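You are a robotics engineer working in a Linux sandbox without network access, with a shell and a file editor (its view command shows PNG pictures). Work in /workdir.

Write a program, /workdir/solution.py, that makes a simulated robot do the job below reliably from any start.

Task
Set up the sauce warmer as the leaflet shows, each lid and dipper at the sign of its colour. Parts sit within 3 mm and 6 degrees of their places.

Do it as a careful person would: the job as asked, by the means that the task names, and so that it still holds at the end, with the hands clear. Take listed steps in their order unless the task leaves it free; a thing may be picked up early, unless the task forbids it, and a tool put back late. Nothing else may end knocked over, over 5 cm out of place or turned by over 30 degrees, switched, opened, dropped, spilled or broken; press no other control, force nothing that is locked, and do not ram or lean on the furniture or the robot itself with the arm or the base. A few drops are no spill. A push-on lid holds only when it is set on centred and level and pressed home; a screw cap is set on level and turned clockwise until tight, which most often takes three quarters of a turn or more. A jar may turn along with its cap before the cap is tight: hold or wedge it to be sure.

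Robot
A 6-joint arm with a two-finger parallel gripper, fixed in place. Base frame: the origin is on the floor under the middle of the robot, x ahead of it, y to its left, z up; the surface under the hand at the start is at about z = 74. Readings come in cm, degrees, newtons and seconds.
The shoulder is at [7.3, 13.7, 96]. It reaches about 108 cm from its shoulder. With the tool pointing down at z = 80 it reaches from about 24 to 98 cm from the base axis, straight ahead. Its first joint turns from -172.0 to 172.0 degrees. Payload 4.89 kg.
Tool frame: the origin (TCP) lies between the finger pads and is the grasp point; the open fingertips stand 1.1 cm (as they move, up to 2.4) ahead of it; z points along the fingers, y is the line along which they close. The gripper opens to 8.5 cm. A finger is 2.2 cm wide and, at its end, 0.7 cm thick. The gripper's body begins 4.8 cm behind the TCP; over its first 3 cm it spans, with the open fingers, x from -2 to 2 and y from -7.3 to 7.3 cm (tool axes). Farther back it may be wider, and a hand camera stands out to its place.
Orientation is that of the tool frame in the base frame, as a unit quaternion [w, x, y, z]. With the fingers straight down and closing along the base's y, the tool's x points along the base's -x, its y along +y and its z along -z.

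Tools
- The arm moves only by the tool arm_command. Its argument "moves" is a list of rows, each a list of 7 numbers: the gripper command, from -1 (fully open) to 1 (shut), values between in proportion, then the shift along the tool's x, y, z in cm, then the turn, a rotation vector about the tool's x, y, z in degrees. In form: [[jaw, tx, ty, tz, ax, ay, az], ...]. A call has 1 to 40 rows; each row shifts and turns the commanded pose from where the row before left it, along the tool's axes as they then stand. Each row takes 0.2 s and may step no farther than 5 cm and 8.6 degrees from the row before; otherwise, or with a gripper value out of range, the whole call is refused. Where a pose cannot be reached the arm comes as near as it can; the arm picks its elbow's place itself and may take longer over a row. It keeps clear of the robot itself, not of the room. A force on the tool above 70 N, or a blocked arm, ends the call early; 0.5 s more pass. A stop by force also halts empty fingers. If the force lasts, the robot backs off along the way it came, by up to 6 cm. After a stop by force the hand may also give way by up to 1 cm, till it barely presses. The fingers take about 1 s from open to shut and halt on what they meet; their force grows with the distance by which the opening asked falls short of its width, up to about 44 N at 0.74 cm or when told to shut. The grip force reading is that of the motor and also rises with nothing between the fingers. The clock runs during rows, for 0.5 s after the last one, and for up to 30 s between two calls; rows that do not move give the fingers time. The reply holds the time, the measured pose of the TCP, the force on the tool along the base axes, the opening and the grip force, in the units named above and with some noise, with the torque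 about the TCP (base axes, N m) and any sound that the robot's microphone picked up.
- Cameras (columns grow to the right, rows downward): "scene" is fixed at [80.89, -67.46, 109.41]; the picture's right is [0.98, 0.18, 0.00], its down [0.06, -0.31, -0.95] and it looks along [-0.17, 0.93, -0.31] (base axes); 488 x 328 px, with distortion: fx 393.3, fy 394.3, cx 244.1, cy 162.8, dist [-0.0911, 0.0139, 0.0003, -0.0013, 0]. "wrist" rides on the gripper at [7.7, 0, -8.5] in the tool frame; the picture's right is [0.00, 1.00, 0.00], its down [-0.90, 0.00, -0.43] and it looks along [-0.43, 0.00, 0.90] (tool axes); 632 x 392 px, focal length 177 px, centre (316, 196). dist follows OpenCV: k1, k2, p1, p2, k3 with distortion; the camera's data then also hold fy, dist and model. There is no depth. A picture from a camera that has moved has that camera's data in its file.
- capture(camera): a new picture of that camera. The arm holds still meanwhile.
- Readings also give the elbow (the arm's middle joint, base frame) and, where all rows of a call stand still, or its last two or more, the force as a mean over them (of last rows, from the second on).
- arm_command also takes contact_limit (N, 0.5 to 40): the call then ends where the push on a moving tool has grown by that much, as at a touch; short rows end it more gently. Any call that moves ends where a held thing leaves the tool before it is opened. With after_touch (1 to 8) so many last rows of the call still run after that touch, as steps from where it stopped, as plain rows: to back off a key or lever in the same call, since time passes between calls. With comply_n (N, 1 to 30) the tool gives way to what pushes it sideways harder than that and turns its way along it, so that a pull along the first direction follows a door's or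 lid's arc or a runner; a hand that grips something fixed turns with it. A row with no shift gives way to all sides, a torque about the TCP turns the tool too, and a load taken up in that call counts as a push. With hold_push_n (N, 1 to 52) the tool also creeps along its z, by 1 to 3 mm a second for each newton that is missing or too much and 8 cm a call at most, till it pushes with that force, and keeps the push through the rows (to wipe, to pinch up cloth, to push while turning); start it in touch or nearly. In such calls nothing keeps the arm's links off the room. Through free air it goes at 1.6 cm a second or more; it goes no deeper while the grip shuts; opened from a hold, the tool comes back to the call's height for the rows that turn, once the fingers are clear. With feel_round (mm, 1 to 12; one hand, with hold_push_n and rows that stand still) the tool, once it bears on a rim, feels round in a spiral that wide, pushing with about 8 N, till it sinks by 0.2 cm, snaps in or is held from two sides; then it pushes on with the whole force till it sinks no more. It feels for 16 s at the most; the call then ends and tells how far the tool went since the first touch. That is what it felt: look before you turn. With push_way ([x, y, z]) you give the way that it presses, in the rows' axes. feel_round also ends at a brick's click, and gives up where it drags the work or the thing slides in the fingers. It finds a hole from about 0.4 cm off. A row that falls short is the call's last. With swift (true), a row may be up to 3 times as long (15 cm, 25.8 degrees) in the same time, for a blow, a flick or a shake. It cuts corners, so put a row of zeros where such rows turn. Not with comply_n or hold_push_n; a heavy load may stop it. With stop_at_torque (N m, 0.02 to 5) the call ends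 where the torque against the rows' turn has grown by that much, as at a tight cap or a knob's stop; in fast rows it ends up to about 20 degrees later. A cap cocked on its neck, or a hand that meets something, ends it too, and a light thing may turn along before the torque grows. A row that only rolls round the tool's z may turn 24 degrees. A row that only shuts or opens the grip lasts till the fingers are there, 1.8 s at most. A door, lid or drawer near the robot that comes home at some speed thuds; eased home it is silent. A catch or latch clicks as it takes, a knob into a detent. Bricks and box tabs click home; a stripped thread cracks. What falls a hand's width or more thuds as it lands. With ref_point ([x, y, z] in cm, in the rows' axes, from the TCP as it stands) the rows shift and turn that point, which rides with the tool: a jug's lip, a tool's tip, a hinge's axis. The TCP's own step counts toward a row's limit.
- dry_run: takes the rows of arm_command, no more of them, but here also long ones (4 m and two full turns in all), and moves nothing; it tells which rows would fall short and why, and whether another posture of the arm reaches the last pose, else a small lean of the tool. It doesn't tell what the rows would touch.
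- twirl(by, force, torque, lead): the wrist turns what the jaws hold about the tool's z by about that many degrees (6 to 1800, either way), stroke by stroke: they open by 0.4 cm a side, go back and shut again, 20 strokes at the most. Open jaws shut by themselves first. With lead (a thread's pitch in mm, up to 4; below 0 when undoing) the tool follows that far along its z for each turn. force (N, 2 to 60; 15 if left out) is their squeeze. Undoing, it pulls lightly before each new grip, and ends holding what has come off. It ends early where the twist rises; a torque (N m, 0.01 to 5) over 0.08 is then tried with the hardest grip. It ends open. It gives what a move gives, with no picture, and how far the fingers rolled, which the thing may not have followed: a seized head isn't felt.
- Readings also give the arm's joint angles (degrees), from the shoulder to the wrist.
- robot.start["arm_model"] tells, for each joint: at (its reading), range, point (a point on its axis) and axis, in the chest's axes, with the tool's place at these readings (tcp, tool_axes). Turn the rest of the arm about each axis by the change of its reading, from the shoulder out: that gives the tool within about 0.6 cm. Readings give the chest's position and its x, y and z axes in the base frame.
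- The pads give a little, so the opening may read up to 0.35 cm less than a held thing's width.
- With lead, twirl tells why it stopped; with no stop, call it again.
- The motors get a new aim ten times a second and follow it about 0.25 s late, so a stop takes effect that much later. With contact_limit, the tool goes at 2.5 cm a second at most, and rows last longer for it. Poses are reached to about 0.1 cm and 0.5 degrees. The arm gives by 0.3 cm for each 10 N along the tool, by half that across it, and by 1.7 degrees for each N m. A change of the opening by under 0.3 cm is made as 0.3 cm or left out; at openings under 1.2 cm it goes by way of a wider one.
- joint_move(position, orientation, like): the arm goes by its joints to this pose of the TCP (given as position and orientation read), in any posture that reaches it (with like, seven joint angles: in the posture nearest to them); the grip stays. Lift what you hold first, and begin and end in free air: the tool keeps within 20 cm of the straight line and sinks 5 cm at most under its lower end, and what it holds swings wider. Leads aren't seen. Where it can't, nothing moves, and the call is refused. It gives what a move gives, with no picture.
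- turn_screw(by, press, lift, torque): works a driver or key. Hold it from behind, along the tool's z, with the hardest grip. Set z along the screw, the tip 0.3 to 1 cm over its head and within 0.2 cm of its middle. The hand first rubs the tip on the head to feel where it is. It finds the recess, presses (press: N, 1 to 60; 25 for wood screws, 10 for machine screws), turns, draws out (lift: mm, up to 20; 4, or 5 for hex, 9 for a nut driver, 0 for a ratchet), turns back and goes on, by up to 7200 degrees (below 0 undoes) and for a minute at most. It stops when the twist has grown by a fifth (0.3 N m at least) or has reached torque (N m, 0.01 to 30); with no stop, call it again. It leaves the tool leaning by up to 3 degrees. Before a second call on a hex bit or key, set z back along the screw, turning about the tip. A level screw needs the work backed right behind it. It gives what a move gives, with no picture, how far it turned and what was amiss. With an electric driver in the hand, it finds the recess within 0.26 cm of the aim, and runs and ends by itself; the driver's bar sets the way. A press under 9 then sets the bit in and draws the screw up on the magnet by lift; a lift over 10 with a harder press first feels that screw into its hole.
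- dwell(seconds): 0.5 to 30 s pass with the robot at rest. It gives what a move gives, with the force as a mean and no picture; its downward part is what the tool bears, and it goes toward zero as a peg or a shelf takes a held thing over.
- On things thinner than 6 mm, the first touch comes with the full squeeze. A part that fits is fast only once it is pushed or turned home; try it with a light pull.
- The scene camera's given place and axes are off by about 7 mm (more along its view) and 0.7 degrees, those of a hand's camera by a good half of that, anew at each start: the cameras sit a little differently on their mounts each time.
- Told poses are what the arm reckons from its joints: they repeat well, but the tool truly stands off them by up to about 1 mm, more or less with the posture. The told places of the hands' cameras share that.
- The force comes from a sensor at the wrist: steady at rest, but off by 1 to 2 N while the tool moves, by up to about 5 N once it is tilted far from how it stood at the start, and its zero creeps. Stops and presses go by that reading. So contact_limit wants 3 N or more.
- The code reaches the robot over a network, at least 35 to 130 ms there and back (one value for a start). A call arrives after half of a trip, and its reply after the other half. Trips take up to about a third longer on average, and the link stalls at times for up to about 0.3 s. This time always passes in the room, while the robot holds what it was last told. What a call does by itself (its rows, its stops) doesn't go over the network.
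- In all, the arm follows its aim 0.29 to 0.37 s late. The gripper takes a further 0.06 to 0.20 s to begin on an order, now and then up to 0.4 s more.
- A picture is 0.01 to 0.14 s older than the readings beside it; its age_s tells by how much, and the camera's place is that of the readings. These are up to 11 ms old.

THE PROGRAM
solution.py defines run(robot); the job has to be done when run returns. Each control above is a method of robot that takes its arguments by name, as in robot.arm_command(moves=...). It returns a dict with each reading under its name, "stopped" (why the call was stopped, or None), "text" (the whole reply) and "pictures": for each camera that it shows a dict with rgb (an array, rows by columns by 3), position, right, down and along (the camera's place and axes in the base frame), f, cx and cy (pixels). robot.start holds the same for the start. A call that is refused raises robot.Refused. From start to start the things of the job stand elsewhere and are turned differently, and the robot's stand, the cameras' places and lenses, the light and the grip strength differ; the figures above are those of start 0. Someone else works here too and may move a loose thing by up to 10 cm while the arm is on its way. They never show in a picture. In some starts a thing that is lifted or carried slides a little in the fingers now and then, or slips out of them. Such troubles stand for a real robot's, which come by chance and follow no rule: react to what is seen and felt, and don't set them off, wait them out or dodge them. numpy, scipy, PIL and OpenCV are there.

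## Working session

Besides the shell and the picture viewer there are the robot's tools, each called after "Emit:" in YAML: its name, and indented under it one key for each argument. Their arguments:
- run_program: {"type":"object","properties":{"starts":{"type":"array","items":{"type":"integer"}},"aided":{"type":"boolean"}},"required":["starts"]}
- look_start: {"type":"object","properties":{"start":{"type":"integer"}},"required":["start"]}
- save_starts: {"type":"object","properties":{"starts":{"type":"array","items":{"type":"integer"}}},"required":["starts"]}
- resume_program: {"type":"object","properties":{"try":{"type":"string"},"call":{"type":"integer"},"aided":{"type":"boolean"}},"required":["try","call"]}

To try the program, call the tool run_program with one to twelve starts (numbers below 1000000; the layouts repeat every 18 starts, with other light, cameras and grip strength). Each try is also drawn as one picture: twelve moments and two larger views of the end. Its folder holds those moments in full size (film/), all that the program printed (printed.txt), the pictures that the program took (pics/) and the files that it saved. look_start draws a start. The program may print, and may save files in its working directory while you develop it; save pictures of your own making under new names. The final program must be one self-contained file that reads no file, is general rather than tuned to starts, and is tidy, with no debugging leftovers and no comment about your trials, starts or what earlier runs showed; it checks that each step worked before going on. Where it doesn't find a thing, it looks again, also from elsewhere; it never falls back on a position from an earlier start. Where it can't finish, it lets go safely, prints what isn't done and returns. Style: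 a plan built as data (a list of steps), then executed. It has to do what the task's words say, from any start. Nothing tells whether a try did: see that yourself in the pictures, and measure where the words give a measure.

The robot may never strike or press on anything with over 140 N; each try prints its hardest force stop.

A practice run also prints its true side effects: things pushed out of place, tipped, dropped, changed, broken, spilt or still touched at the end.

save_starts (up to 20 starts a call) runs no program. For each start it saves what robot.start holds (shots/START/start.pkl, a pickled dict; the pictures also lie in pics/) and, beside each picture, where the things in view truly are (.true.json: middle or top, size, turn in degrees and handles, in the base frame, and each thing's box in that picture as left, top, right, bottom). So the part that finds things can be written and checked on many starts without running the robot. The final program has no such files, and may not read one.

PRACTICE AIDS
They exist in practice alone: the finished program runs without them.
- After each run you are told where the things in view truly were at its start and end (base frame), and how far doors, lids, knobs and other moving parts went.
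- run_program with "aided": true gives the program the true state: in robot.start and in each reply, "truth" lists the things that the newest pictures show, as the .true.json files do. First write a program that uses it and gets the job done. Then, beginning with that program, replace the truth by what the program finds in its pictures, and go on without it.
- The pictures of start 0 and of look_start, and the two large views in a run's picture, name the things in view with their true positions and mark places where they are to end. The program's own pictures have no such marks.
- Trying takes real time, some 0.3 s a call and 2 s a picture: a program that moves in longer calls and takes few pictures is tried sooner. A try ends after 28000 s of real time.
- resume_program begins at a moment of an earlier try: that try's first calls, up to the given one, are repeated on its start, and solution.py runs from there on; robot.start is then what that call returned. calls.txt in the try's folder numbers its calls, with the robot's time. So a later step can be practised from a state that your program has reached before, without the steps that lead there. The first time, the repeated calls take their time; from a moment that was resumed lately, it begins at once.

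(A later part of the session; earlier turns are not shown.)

View /workdir/v/a.png

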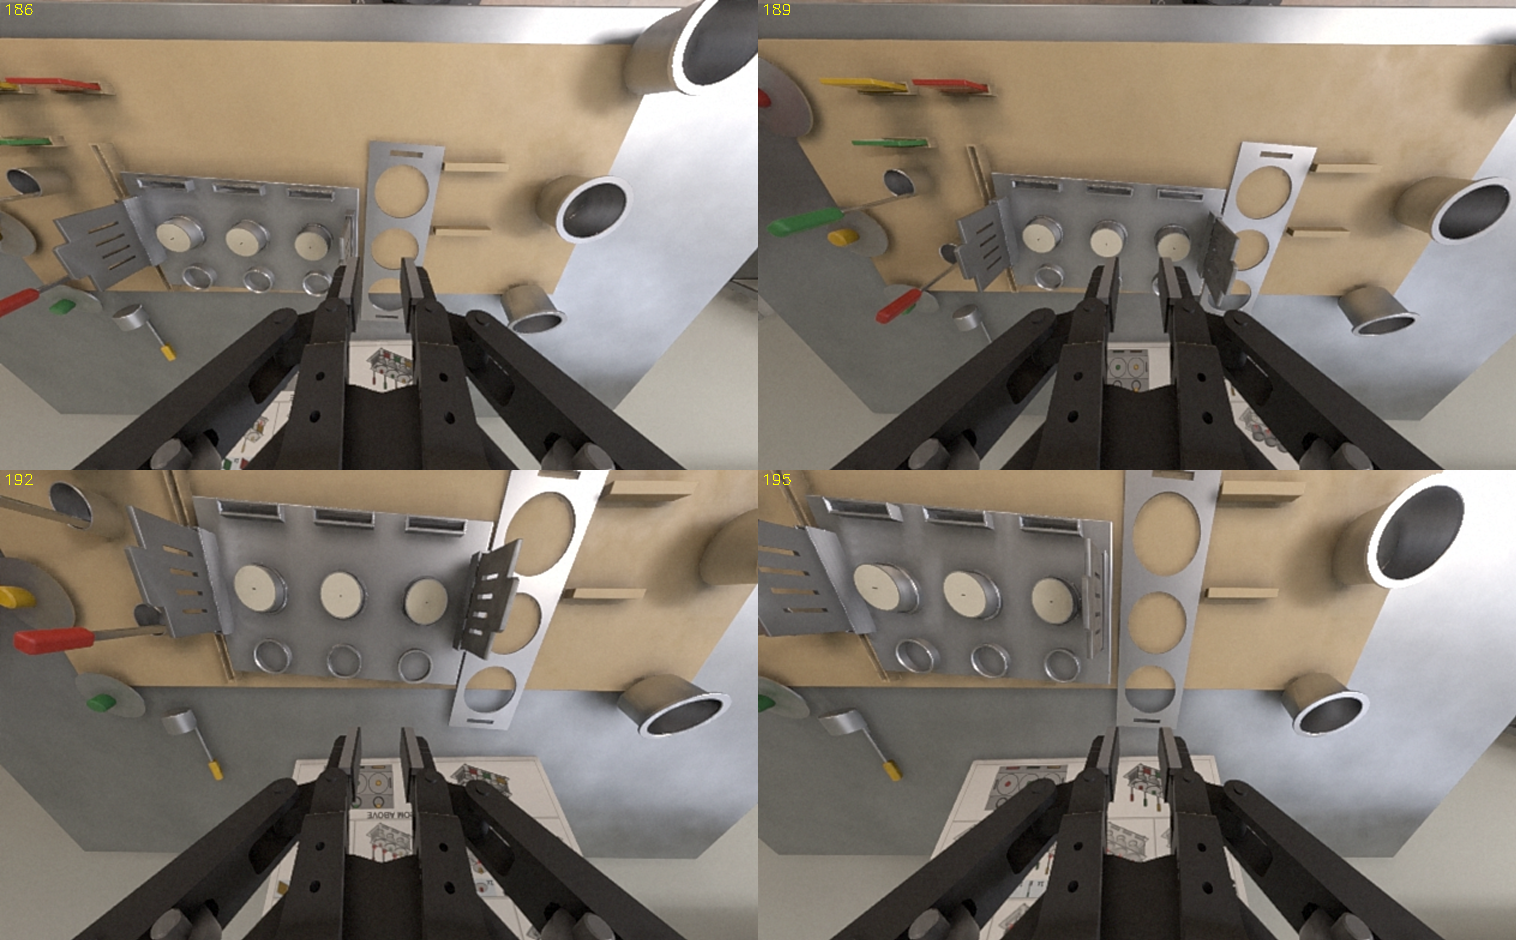

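View /workdir/runs/044_start9/film.png

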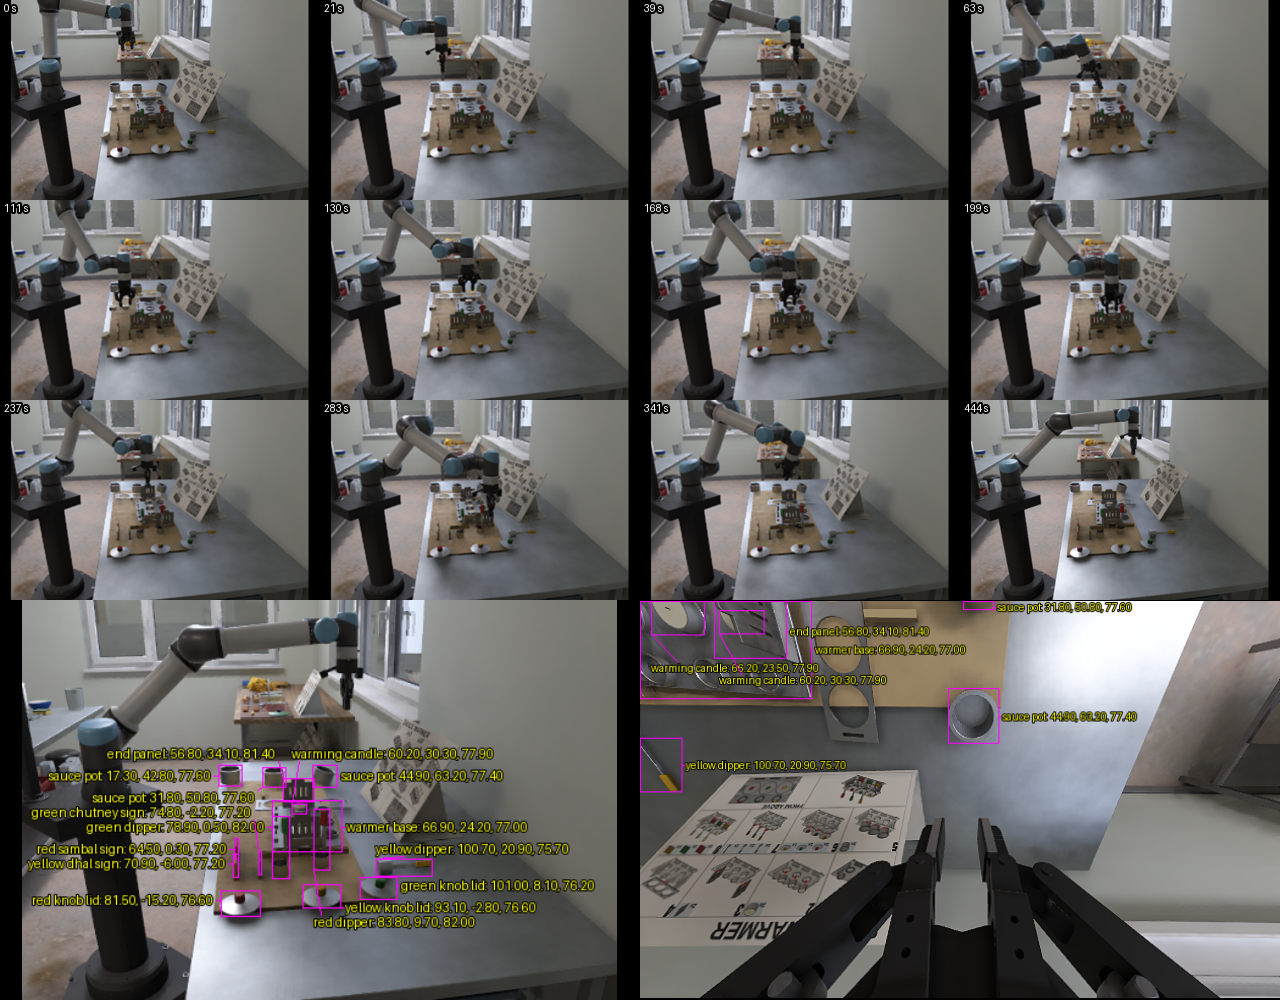

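```bash
cd /workdir && wc -l src/*.py && ls
```

```text
   258 src/a_geometry.py
   328 src/b_parts.py
    53 src/c_gripper.py
   172 src/d_vision.py
   358 src/e_search.py
   144 src/f_arm.py
   355 src/g_world.py
   219 src/h_scout.py
   297 src/m_worker.py
    31 src/p_plan.py
    11 src/r_run.py
    28 src/t_survey.py
   167 src/x_debug.py
    15 src/y_exp.py
  2436 total
__pycache__
ba.py
build.sh
dev.py
e1.py
e2.py
e3.py
e4.py
e5.py
ed.py
explib.py
fitshape.py
fs2.py
fs3.py
fs4.py
head.py
inject.txt
lg.sh
lint.py
maxtrouble.txt
mm.py
mont.py
mont2.py
ortho.py
pic.py
pics
plot.py
runs
shots
show.py
solution.py
src
src_bak_025
src_bak_030
src_bak_031
src_bak_033
src_bak_036
src_bak_038
src_bak_039pre
src_bak_040
src_bak_043
st.py
start0
sv
t1.py
t10.py
t11.py
t12.py
t13.py
t14.py
t15.py
t16.py
t17.py
t18.py
t19.py
t2.py
t20.py
t21.py
t22.py
t23.py
t24.py
t25.py
t26.py
t27.py
t3.py
t30.py
t31.py
t32.py
t33.py
t34.py
t35.py
t36.py
t37.py
t38.py
t39.py
t4.py
t40.py
t41.py
t42.py
t43.py
t44.py
t45.py
t46.py
t47.py
t48.py
t49.py
t5.py
t50.py
t51.py
t52.py
t53.py
t54.py
t55.py
t56.py
t57.py
t58.py
t59.py
t6.py
t60.py
t61.py
t62.py
t63.py
t64.py
t65.py
t66.py
t67.py
t68.py
t69.py
t7.py
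t70.py
t8.py
t9.py
up.py
v
```

```bash
cd /workdir && cat src/a_geometry.py src/b_parts.py
```

```text
"""Sets up the sauce warmer as its leaflet shows.

Every part is found by fitting a model of its edges to pictures of the hand camera. A grasp is
chosen that is clear of all other things both where the part lies and where it goes. The part is
looked at again in the hand, lowered into its seat by touch, and checked there.

Units are cm, degrees and newtons. A pose is a 4 x 4 matrix, in the robot's base frame unless
its name or comment says otherwise.
"""
import collections
import contextlib
import dataclasses
import functools
import itertools
from dataclasses import dataclass

import cv2
import numpy as np
from scipy import ndimage
from scipy.spatial.transform import Rotation


# ---------------------------------------------------------------------------------- geometry

X, Y, Z = np.eye(3)


def shift(*offset):
    pose = np.eye(4)
    pose[:3, 3] = np.ravel(offset)
    return pose


def spin(vector):
    """The turn about a vector by its length in degrees."""
    pose = np.eye(4)
    pose[:3, :3] = cv2.Rodrigues(np.radians(np.asarray(vector, float)))[0]
    return pose


def spin_of(pose):
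    return Rotation.from_matrix(pose[:3, :3]).as_rotvec(degrees=True)


def inverse(pose):
    return np.linalg.inv(pose)


def moved(pose, points):
    return np.asarray(points) @ pose[:3, :3].T + pose[:3, 3]


def norm(vectors):
    return np.linalg.norm(vectors, axis=-1)


def unit(vectors):
    return vectors / np.maximum(norm(vectors), 1e-9)[..., None]


def cross(a, b):
    """The cross product of two single vectors (much quicker than numpy's for these)."""
    return np.array([a[1] * b[2] - a[2] * b[1], a[2] * b[0] - a[0] * b[2], a[0] * b[1] - a[1] * b[0]])


def angle_between(a, b):
    return np.degrees(np.arccos(np.clip(unit(a) @ unit(b), -1, 1)))


def swing(a, b):
    """The shortest turn that takes direction a to direction b, as a vector."""
    return unit(cross(a, b)) * angle_between(a, b)


def nudged(pose, offset=(0, 0, 0), turn=(0, 0, 0), about=None):
    """The pose turned about a point (its own origin if none) and shifted, along the base axes."""
    about = pose[:3, 3] if about is None else about
    return shift(about + offset) @ spin(turn) @ shift(-about) @ pose


def heading(pose):
    return np.degrees(np.arctan2(pose[1, 0], pose[0, 0]))


def wrapped(degrees):
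    return (degrees + 180) % 360 - 180


def gap(pose, goal):
    """How far two poses lie apart, in cm and in degrees."""
    return norm(pose[:3, 3] - goal[:3, 3]), norm(spin_of(inverse(pose) @ goal))


def spaced(a, b, step):
    """Points about one step apart along a line, without its ends."""
    a, b = np.asarray(a, float), np.asarray(b, float)
    count = max(1, round(float(norm(b - a)) / step))
    return a + np.outer((np.arange(count) + 0.5) / count, b - a)


def ring(count):
    """Level directions, evenly spread."""
    angles = np.linspace(0, 2 * np.pi, count, endpoint=False)
    return np.c_[np.cos(angles), np.sin(angles), 0 * angles]


class Shape:
    """Boxes and upright cylinders with cuts through them, and the edges and colours they show."""

    def __init__(self, step=0.35):
        self.step = step
        self.solids, self.cuts = [], []     # rows of: middle, half size, whether round
        self.drums = []                     # round walls, whose outline moves with the view
        self.points, self.tangents = np.zeros((0, 3)), np.zeros((0, 3))
        self.facing = np.zeros((0, 3))      # the side from which alone an edge shows, if any
        self.patches = {}                   # colour: rows of a point and its normal
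        self.dyed = None                    # a block that is all of one colour: colour, middle, half size
        self.mark = None                    # points round a word or a wick, and the side from which it shows

    def edge(self, points, tangents, facing):
        self.points = np.vstack([self.points, points])
        self.tangents = np.vstack([self.tangents, np.broadcast_to(tangents, points.shape)])
        self.facing = np.vstack([self.facing, np.broadcast_to(facing, points.shape)])

    def line(self, *corners, facing=0):
        for a, b in itertools.pairwise(np.array(corners, float)):
            self.edge(spaced(a, b, self.step), unit(b - a), facing)

    def rectangle(self, x, y, length, width, z, facing=0):
        self.line(*[(x + i * length / 2, y + j * width / 2, z)
                    for i, j in ((1, 1), (-1, 1), (-1, -1), (1, -1), (1, 1))], facing=facing)

    def circle(self, x, y, radius, z, facing=0, flare=0):
        out = ring(4 * round(1.6 * radius / self.step))
        self.edge(out * radius + (x, y, z), np.cross(Z, out), facing + flare * out)

    def box(self, x, y, length, width, low, high, edges="", cut=False):
        (self.cuts if cut else self.solids).append(
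            (x, y, (low + high) / 2, length / 2, width / 2, (high - low) / 2 + 0.01 * cut, 0))
        for z, facing in self.levels(low, high, edges):
            self.rectangle(x, y, length, width, z, facing)
        if "side" in edges:
            for i, j in itertools.product((-length / 2, length / 2), (-width / 2, width / 2)):
                self.line((x + i, y + j, low), (x + i, y + j, high))

    def cylinder(self, x, y, radius, low, high, edges="", cut=False):
        (self.cuts if cut else self.solids).append(
            (x, y, (low + high) / 2, radius, radius, (high - low) / 2 + 0.01 * cut, 1))
        for z, facing in self.levels(low, high, edges):
            self.circle(x, y, radius, z, facing)
        if "side" in edges:
            self.drums.append((spaced((x, y, low), (x, y, high), self.step), radius))

    @staticmethod
    def levels(low, high, edges):
        """A sheet shows only the outline of the face that is turned to the eye."""
        named = {"top": [(high, 0)], "foot": [(low, 0)], "sheet": [(high, Z), (low, -Z)]}
        return [level for name in edges.split() for level in named.get(name, [])]

    def paint(self, colour, points, normals=0):
        """Points at which a colour shows; if they have normals, only while these point up."""
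        rows = np.c_[points, np.broadcast_to(normals, np.shape(points))]
        self.patches[colour] = np.vstack([self.patches.get(colour, np.zeros((0, 6))), rows])

    def paint_wall(self, colour, radius, heights, rise=0.0):
        for z in heights:
            self.paint(colour, ring(16) * radius + z * Z, unit(ring(16) + rise * Z))

    def dye(self, colour):
        """The solid that was added last is all of a colour."""
        *middle, a, b, c, is_round = self.solids[-1]
        self.dyed = colour, np.array(middle), np.array([a, b, c]) * ((0.75, 0.75, 1) if is_round else 1)

    def colours_at(self, pose):
        """For each colour that shows at a pose, where it does."""
        up = {colour: np.where(rows[:, 3:].any(1), rows[:, 3:] @ pose[2, :3], 1)
              for colour, rows in self.patches.items()}
        least = min(0.6, max(values.max() for values in up.values()) - 0.05)
        return {colour: moved(pose, rows[up[colour] > least, :3])
                for colour, rows in self.patches.items() if up[colour].max() > least}

    def edges_from(self, eye):
        """Points and tangents of all edges, hidden or not, for an eye in the shape's frame."""
        shown = ((eye - self.points) * self.facing).sum(1) >= 0
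        points, tangents = [self.points[shown]], [self.tangents[shown]]
        for axis, radius in self.drums:
            to_eye = (eye - axis[0]) * (1, 1, 0)
            cos = radius / max(norm(to_eye), 1e-6)
            if cos < 0.9:
                for side in (-1, 1):
                    out = cos * unit(to_eye) + side * np.sqrt(1 - cos ** 2) * np.cross(Z, unit(to_eye))
                    points.append(axis + radius * out)
                    tangents.append(np.tile(Z, (len(axis), 1)))
        return np.vstack(points), np.vstack(tangents)

    @staticmethod
    def crossings(bodies, starts, ways):
        """How far along each ray it enters and leaves each body."""
        bodies = np.array(bodies)
        at, ways = starts[:, None] - bodies[:, :3], np.where(abs(ways) < 1e-7, 1e-7, ways)[:, None]
        half, is_round = bodies[:, 3:6] * np.sign(ways), bodies[:, 6] > 0
        near, far = (-half - at) / ways, (half - at) / ways
        enter, leave = near.max(-1), far.min(-1)
        a, b = (ways[..., :2] ** 2).sum(-1), (at * ways)[..., :2].sum(-1)
        root = np.sqrt(np.maximum(b * b - a * ((at[..., :2] ** 2).sum(-1) - bodies[:, 3] ** 2), 0))
        return (np.where(is_round, np.maximum(enter, (-b - root) / a), enter),
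                np.where(is_round, np.minimum(leave, (-b + root) / a), leave))

    def hides(self, points, eye):
        """Which points the shape hides from an eye, all in the shape's frame."""
        ways = unit(eye - points)
        enter, leave = self.crossings(self.solids, points, ways)
        enter = np.maximum(enter, 0)
        blocked = (leave - enter > 0.06) & (enter < norm(eye - points)[:, None])
        if self.cuts:
            cut_in, cut_out = self.crossings(self.cuts, points, ways)
            blocked &= ~((cut_in[:, None] < enter[..., None] + 0.05)
                         & (cut_out[:, None] > leave[..., None] - 0.05)).any(-1)
        return blocked.any(-1)

    def distance(self, points, bore=2.0):
        """How far points in the shape's frame lie outside it (negative inside); round cuts go deeper by bore."""
        def nearest(bodies, bore):
            bodies = np.array(bodies)
            at, is_round = points[:, None] - bodies[:, :3], bodies[:, 6] > 0
            x, y, z = np.moveaxis(abs(at) - bodies[:, 3:6], -1, 0)
            x = np.where(is_round, np.hypot(at[..., 0], at[..., 1]) - bodies[:, 3], x)
            over = np.stack([x, np.where(is_round, -np.inf, y), z - bore * is_round])
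            return (np.sqrt((np.maximum(over, 0) ** 2).sum(0)) + np.minimum(over.max(0), 0)).min(1)
        outside = nearest(self.solids, 0)
        return np.maximum(outside, -nearest(self.cuts, bore)) if self.cuts else outside

    def outline(self):
        """Points about 1 cm apart along the rims of all its solids, and round the middle of tall round ones."""
        rims = Shape(step=1.0)
        for x, y, z, a, b, c, is_round in self.solids:
            if is_round:
                for level in (z - c, z, z + c) if c > 1 else (z - c, z + c):
                    rims.circle(x, y, a, level)
            else:
                rims.box(x, y, 2 * a, 2 * b, z - c, z + c, "top side foot")
        return rims.points

    def bounds(self):
        solids = np.array(self.solids)
        return (solids[:, :3] - solids[:, 3:6]).min(0), (solids[:, :3] + solids[:, 3:6]).max(0)

    def middle(self):
        return np.mean(self.bounds, axis=0)

    def radius(self):
        return norm(self.bounds[1] - self.middle)


# ------------------------------------------------------------------------------------- parts
# A shape's origin is the middle of its foot. The base's x runs along it, its signs are at -y.

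TABLE_HEIGHT = 74.0
BOARD_SIZE = np.array([88.0, 34.0])
BOARD_THICKNESS = 1.0
COLOURS = ("red", "green", "yellow")
PITCH = 9.0                                  # between the three places of the warmer
DECK = 1.8                                   # height of the base's deck
CANDLE_Y, DIPPER_Y, SIGN_Y = -1.0, 6.4, -7.84
PANEL_X, PANEL_HEIGHT, SIGN_HEIGHT = 14.0, 8.0, 4.38
PLATE_THICKNESS, RIM_THICKNESS, POT_HEIGHT, LID_PLUG = 0.5, 0.3, 5.2, 0.5


def either_way(*values):
    return sorted({sign * value for value in values for sign in (-1, 1)})


def board_shape():
    shape = Shape(step=1.5)
    shape.box(0, 0, *BOARD_SIZE, -BOARD_THICKNESS, 0, "top")
    shape.paint("wood", [(x, y, 0) for x in range(-43, 44, 2) for y in range(-16, 17, 4)])
    shape.paint("grey", [(x, y, 0) for x in range(-48, 49, 2) for y in range(-18, 19, 4)
                         if abs(x) > 44 or abs(y) > 17])
    return shape


def leaflet_shape():
    shape = Shape(step=0.7)
    shape.box(0, 14.85, 42.0, 29.7, -0.3, 0, "top")
    shape.paint("white", [(x, y, 0) for x in np.linspace(-20, 20, 21) for y in (0.5, 1.5)]
                + [(x, y, 0) for x in either_way(17, 19, 20.5) for y in (3, 5, 7)])
    return shape


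def base_shape():
    shape = Shape(step=0.5)
    shape.box(0, 0, 29.87, 17.47, 0, DECK, "top")
    for x in (-PITCH, 0, PITCH):
        for y, inner, top in ((CANDLE_Y, 2.29, 2.4), (DIPPER_Y, 1.89, 2.95)):
            shape.cylinder(x, y, inner + 0.3, DECK, top, "top foot")
            shape.cylinder(x, y, inner, DECK, top, "foot", cut=True)
            shape.circle(x, y, inner, top - 0.09)
        shape.box(x, SIGN_Y, 5.92, 1.21, DECK, 2.96, "top side foot")
        shape.box(x, SIGN_Y, 5.34, 0.6, DECK, 2.96, cut=True)
        shape.rectangle(x, SIGN_Y, 5.32, 0.57, 2.8)
    for x in (-PANEL_X, PANEL_X):
        shape.box(x, CANDLE_Y, 1.19, 9.68, DECK, 3.97, "top side foot")
        shape.box(x, CANDLE_Y, 0.64, 9.16, DECK, 3.97, cut=True)
        shape.rectangle(x, CANDLE_Y, 0.62, 9.14, 3.8)
    shape.paint("grey", [(x, y, DECK) for x in (-13, -4.5, 4.5, 13) for y in (-6.5, -3, 2, 5, 8)])
    return shape


def candle_shape():
    shape = Shape(step=0.25)
    shape.cylinder(0, 0, 2.19, 0, 2.18, "top side foot")
    shape.circle(0, 0, 2.0, 2.18)
    shape.paint("white", np.vstack([ring(8) * 1.6, ring(4) * 0.7]) + (0, 0, 2.17), Z)
    shape.paint("grey", ring(8) * 1.3, -Z)
    shape.paint_wall("grey", 2.1, (0.6, 1.6), -0.2)
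    shape.mark = np.mgrid[-0.5:0.51:0.1, -0.5:0.51:0.1, 2.3:2.4].reshape(3, -1).T, Z
    return shape


def panel_shape(faces=True):
    """Without its faces, only its corners: all that tells its pose when it is seen edge on."""
    shape = Shape(step=0.3)
    shape.box(0, 0, 0.47, 8.94, 0, PANEL_HEIGHT - 0.02)
    shape.box(0, 0, 0.47, 3.96, PANEL_HEIGHT - 0.02, 8.95)
    shape.box(0, 0, 0.47, 3.44, 8.95, 9.19)
    corners = [(4.47, 0), (4.47, 7.98), (1.98, 7.98), (1.72, 9.19)]
    corners += [(-y, z) for y, z in corners[::-1]]
    for y, z in corners:
        shape.edge(np.array([(x, y, z) for x in (-0.1, 0, 0.1)]), X, 0)
    for side in (-1, 1) if faces else ():
        x = 0.23 * side
        shape.line(*[(x, y, z) for y, z in corners + corners[:1]])
        for y in either_way(0.8, 2.4):
            shape.line((x, y - 0.19, 2.84), (x, y - 0.19, 6.34), (x, y + 0.19, 6.34),
                       (x, y + 0.19, 2.84), (x, y - 0.19, 2.84), facing=side * X)
    shape.paint("grey", [(0, y, 8.0) for y in either_way(2.6, 3.3, 4)] + [(0, y, 9.1) for y in (-1.3, 0, 1.3)], Z)
    for side in (X, -X):
        shape.paint("grey", [(0, y, z) for y in (-3.5, 0, 3.5) for z in (1.2, 4.5, 7.2)], side)
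    return shape


def plate_shape():
    shape = Shape(step=0.45)
    shape.box(0, 0, 30.46, 9.43, 0, PLATE_THICKNESS, "sheet")
    for x in (-PITCH, 0, PITCH):
        shape.cylinder(x, 0, 3.7, 0, PLATE_THICKNESS, "sheet", cut=True)
    for x in (-PANEL_X, PANEL_X):
        shape.box(x, 0, 0.65, 4.19, 0, PLATE_THICKNESS, "sheet", cut=True)
    shape.paint("grey", [(x, y, PLATE_THICKNESS) for x in (-13, -4.5, 4.5, 13) for y in (-3.5, 3.5)])
    return shape


def pot_shape():
    shape = Shape(step=0.3)
    shape.cylinder(0, 0, 4.17, POT_HEIGHT - RIM_THICKNESS, POT_HEIGHT - 0.02, "sheet")
    shape.cylinder(0, 0, 3.58, 0, POT_HEIGHT - RIM_THICKNESS, "side")
    shape.cylinder(0, 0, 3.43, 0.15, POT_HEIGHT - 0.02, "top foot", cut=True)
    shape.circle(0, 0, 3.58, 0, facing=-Z)
    shape.paint("grey", np.vstack([ring(12) * 3.8, ring(4) * 2]) + (0, 0, POT_HEIGHT - 0.05), Z)
    shape.paint("grey", ring(8) * 2.5, -Z)
    shape.paint_wall("grey", 3.5, (1.2, 3.6), -0.2)
    return shape


def lid_shape(colour):
    shape = Shape(step=0.25)
    shape.cylinder(0, 0, 3.25, 0, LID_PLUG)
    shape.cylinder(0, 0, 4.1, LID_PLUG, 0.8, "sheet")
    shape.cylinder(0, 0, 1.06, 0.8, 3.1, "top side foot")
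    shape.dye(colour)
    shape.paint(colour, [(x, y, z) for x, y, _ in ring(4) * 0.6 for z in (1.5, 2.7)], Z)
    shape.paint_wall(colour, 0.6, (1.5, 2.7), 0.5)
    shape.paint("grey", ring(12) * 3.5 + (0, 0, 0.8))
    return shape


def dipper_shape(colour):
    """The stem stands on the cup's +y side."""
    shape = Shape(step=0.25)
    shape.cylinder(0, 0, 1.78, 0, 3.0, "side")
    shape.cylinder(0, 0, 1.62, 0.15, 3.0, cut=True)
    shape.circle(0, 0, 1.65, 3.0, Z)
    shape.circle(0, 0, 1.78, 0, -Z)
    for z in (0, 3.0):
        shape.circle(0, 0, 1.78, z, -Z, flare=1)
    shape.box(0, 1.5, 0.98, 0.22, 3.05, 10.0, "side")
    shape.box(0, 1.5, 1.48, 1.06, 10.08, 13.92, "top side foot")
    shape.dye(colour)
    shape.paint(colour, [(x, 1.5, z) for x in (-0.35, 0.35) for z in (10.7, 11.6, 12.5, 13.4)])
    return shape


def sign_shape(colour):
    shape = Shape(step=0.25)
    shape.box(0, 0, 5.14, 0.47, 0, SIGN_HEIGHT, "top side foot")
    shape.dye(colour)
    shape.paint(colour, [(x, 0, z) for x in (-2.2, -1.1, 0, 1.1, 2.2) for z in (4.0, 3.5, 1.6)])
    shape.mark = np.mgrid[-2:2.01:0.1, 0:1, 2.6:3.51:0.15].reshape(3, -1).T, 0 * X
    return shape


def blocks(*boxes):
    shape = Shape()
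    for box in boxes:
        shape.box(*box)
    return shape


def slotted(length, width, height):
    """A stand for a sheet."""
    shape = blocks((0, 0, length, width, 0, height))
    shape.box(0, 0, length - 0.65, width - 0.65, 0, height, cut=True)
    return shape


def table_shape():
    """The board and the table, sunk a little under what lies on them, and the wall, in the board's frame."""
    return blocks((0, 0, *BOARD_SIZE, -2, -0.1), (0, 20, 146, 79, -5, -0.1 - BOARD_THICKNESS),
                  (0, 62, 200, 8, -5, 80))


@dataclass(frozen=True, eq=False)
class Grasp:
    """A way to hold a part: the tool's pose in the part's frame."""
    tool: np.ndarray
    width: float
    cost: float
    sidle: float = 0.0              # the fingers come in from this far along the tool's x
    wedging: tuple = ()             # the tool's poses from closing the fingers on, if it then leans over
    grounded: bool = False          # the fingertips go down to what the part lies on
    rearing: bool = False           # the part is stood up on its foot before it is lifted
    makeshift: bool = False         # it is not sure enough to put the part into its seat
    blind: bool = False             # the camera cannot tell how the part slides in it
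    profile: Shape = None           # what shows of the part in the fingers, if that is not its shape

    @property
    def first(self):
        """The tool's pose in which the fingers close."""
        return self.wedging[0] if self.wedging else self.tool

    @property
    def opening(self):
        return min(self.width + (0.95 if self.grounded else 1.2), FULL_OPENING)


def grasps(points, closings, width, leans, depths, cost=0.0, sidles=(0.0,), **traits):
    """Grasps from above, leaning about the closing line, with the tips some depth past a point."""
    result = []
    for point, closing, lean, sidle in itertools.product(points, closings, leans, sidles):
        axes, along = np.eye(4), -X if closing[2] else -Z
        axes[:3, :3] = np.c_[cross(closing, along), closing, along]
        result += [Grasp(shift(point) @ axes @ spin(lean * Y) @ shift(0, 0, depth - fingertip(width)),
                         width, cost + min(abs(lean), 75) / 50 + 0.7 * rank, sidle, **traits)
                   for rank, depth in enumerate(depths)]
    return result


def all_round(points, closings, width, depth, leans=range(-180, 180, 20), **traits):
    """Grasps that only serve to get a part out of an awkward place."""
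    return grasps(points, closings, width, leans, (depth,), 1.5, makeshift=True, **traits)


def flat_grasps(height, closings, width, leans, **traits):
    """Grasps on the edges of a sheet that lies flat: the fingers' lowest corners are at its far face."""
    result = []
    for grasp in grasps([0 * X], closings, width, either_way(*leans), (0,), 2, grounded=True, **traits):
        down = unit(grasp.tool[:3, 2] * (1, 1, 0))
        corners = moved(grasp.tool, [(x, 0, fingertip(width)) for x in (-1.1, 1.1)])
        lowest = corners[(corners @ (down + 0.01 * Z)).argmax()]
        result.append(dataclasses.replace(grasp, tool=shift(0.1 * down + height * Z - lowest) @ grasp.tool))
    return result


def wedge_grasps():
    """The plate is too wide for the fingers, and too heavy to stay level when pinched off its middle.

    So a bridge between its holes is pinched and raised and, while the far end still rests, the hand
    leans over until one finger is under the bridge and the other on top.
    """
    result = []
    for side in (-1, 1):
        bridge = np.array([side * PITCH / 2, 0, PLATE_THICKNESS / 2])
        for grasp in grasps([bridge], (X, -X), 1.45, [0], (1.35,)):
            *path, tool = [nudged(shift(-0.5 * Z) @ grasp.tool, lift * Z, -lean * side * Y, bridge)
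                           for lift, lean in ((2.0, 13), (2.7, 26), (2.7, 55), (0, 43))]
            result.append(dataclasses.replace(grasp, tool=tool, wedging=(grasp.tool, *path), grounded=True))
    return result


@dataclass(frozen=True, eq=False)
class Kind:
    name: str
    shape: Shape
    symmetry: int           # so many turns about its z leave it the same; 0 if it is round
    rests: tuple            # how it may stand: (turn, heights of its lowest point over the board)
    tumbles: tuple = ()     # the turns in which it may lie after a fall, the handiest first
    grasps: tuple = ()
    stand: Shape = None     # what holds it up at the start
    entry: float = 0.0      # how deep it goes into its seat
    drop: float = 0.0       # how far over its seat the fingers have to let it go
    play: float = 0.0       # how far off the middle of its seat it is sure to go in
    steady: tuple = (0,)    # the tilts at which it can be let go on the board, to end up standing

    def equivalents(self, pose):
        """The poses that are the same as one, for all that shows."""
        return [pose @ spin(turn * Z) for turn in range(0, 360, 360 // (self.symmetry or 24))]

    @property
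    def falls(self):
        """The rests in which it may lie on the board or the table."""
        return tuple((turn, [height]) for turn in self.tumbles for height in (0, -BOARD_THICKNESS))

    def slants(self):
        """Turns in which it may lie or lean on other things after a fall, unless they are too many to try."""
        tilts = range(5, 31, 5) if self.shape.radius > 10 else range(20, 180, 25)
        rolls = range(0, 360 // self.symmetry, 45) if self.symmetry else [0]
        leaning = [spin_of(spin(tilt * X) @ spin(roll * Z)) for tilt in tilts for roll in rolls]
        return [0 * X, *self.tumbles, *leaning] if self.tumbles and self.symmetry != 1 else []


def make_kinds():
    on_board, on_table = (0 * X, [0.0]), (0 * X, [-BOARD_THICKNESS])

    def anywhere(tilt):
        return on_board, on_table, (tilt * X, [-BOARD_THICKNESS])
    rolled = [spin_of(spin((94.5 + 6.5 * np.cos(np.radians(roll))) * X) @ spin(roll * Z))
              for roll in range(0, 360, 40)]
    both_x, both_y, both_z, edge_on = (X, -X), (Y, -Y), (Z, -Z), panel_shape(faces=False)
    kinds = [
        Kind("leaflet", leaflet_shape(), 1, ((60 * X, [-0.8]),), stand=blocks((0, 14, 41.6, 27, -15, -0.3))),
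        Kind("base", base_shape(), 1, (on_board,)),
        Kind("plate", plate_shape(), 2, ((0 * X, [1.5]),), (0 * X,), wedge_grasps(),
             blocks(*[(x, 0, 0.6, 11, -1.5, 0) for x in either_way(PITCH / 2)]), entry=1.2, play=0.04),
        Kind("pot", pot_shape(), 0, anywhere(15), (-97 * Y, 180 * Y),
             grasps([(0, 0, 5.05)], [Y], 8.3, either_way(0, 12, 24, 36), (0.8,), sidles=(-3, 3))
             + grasps([(0, 0, 2.0)], [Y], 7.16, either_way(*range(60, 181, 15)), (0.8,), cost=1)
             + all_round([(2.6, 0, 2.6)], both_z, 5.2, 0.8, [0])
             + all_round([(3.8, 0, 5.05)], both_x, 0.74, 0.8, either_way(0, 25, 50)),
             entry=4.9, drop=0.9, play=0.05),
        Kind("candle", candle_shape(), 0, anywhere(19), (-90 * Y, 180 * Y),
             grasps([(0, 0, 1.75)], [Y], 4.38, either_way(0, 12, 24, 36, 48, 60), (0.8, 0.45))
             + grasps([(0, 0, 1.0)], [Y], 4.38, either_way(*range(75, 181, 15)), (0.6, 0), cost=1)
             + all_round([(1.2, 0, 1.1)], both_z, 2.18, 0.6, [0]), entry=0.6),
        *(Kind(f"{colour} lid", lid_shape(colour), 0, anywhere(15), (-141 * Y, 180 * Y),
               grasps([(0, 0, 2.4)], [Y], 2.2, either_way(0, 12, 24, 36, 48), (1.15, 0.7))
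               + all_round([(0, 0, 2.2)], [Y], 2.2, 0.6, either_way(60, 75, 90, 105))
               + all_round([(0, 0, 0.65)], [Y], 8.2, 0.8, either_way(*range(45, 136, 15)))
               + all_round([(0, 0, 0.65)], [Y], 8.2, 0.8, either_way(150, 165, 180), sidles=(-3, 3))
               + all_round([(2.7, 0, 0.4)], both_z, 0.8, 0.5, [0]), entry=0.5, play=0.1, steady=(0, 30, 55))
          for colour in COLOURS),
        *(Kind(f"{colour} sign", sign_shape(colour), 2, (on_board,), (90 * X,),
               grasps([(0, 0, 3.4)], both_x, 5.2, either_way(*range(0, 100, 12)), (1.4, 0.9))
               + grasps(np.outer((0.8, 2.0, 3.2), Z), both_x, 5.2, either_way(*range(45, 181, 15)), (0.3,), cost=0.5)
               + flat_grasps(3.4, both_x, 5.2, (35, 48, 60, 90, 115))
               + all_round([(0, 0, 2.2)], both_z, 4.38, 0.3, either_way(90), grounded=True)
               + all_round([(0, 0, 2.2)], both_y, 0.5, -0.8, range(-180, 180, 30)),
               slotted(6.1, 1.3, 1.25), entry=1.2)
          for colour in COLOURS),
        *(Kind(f"{colour} dipper", dipper_shape(colour), 1, (on_board, on_table), rolled,
               grasps([(0, 1.5, 12.2)], both_y, 1.2, either_way(0, 15, 30, 45, 60), (1.5,))
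               + grasps([(0, 1.5, 12.2)], both_x, 1.6, either_way(0, 15, 30, 45, 60), (1.5,))
               + grasps([(0, 0, 1.8)], ring(24), 3.6, either_way(40, 50, 62, 75, 90, 105, 120), (0.6,),
                        makeshift=True, blind=True)
               + all_round([(0, -0.4, 1.5)], both_z, 3.0, 0.5)
               + all_round([(0, 1.5, 5.5), (0, 1.5, 8)], both_x, 0.98, 0.5, either_way(60, 90, 120))
               + all_round([(0, 1.5, 12)], both_x, 1.6, 0.3, either_way(75, 90, 110, 130))
               + all_round([(0, 1.5, 12)], both_y, 1.2, 0.3, either_way(75, 90, 110, 130)),
               entry=1.2)
          for colour in COLOURS),
        Kind("panel", panel_shape(), 2, (on_board,), (90 * Y,),
             grasps([(0, 0, 8.0)], both_x, 0.5, either_way(0, 15, 30, 45), (1.5,), profile=edge_on)
             + grasps([(0, y, 7.0) for y in either_way(2.8)], both_x, 0.5, either_way(*range(0, 61, 15)), (1.5,),
                      cost=1, profile=edge_on)
             + flat_grasps(8.8, both_y, 3.96, (35, 45, 55), rearing=True)
             + all_round([(0, y, 4.0) for y in either_way(3.3)], both_z, 7.98, 0.3, (0, 180), grounded=True)
             + all_round([(0, y, 4.0) for y in either_way(3.3)], both_z, 7.98, 0.3, range(-180, 180, 30))
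             + all_round([(0, y, z) for y in (-3.2, 0, 3.2) for z in (1.2, 4, 6.8)], both_x, 0.5, 0,
                         range(-180, 180, 30)),
             slotted(1.3, 9.9, 1.6), entry=2.2, steady=())]
    return {kind.name: kind for kind in kinds}
```

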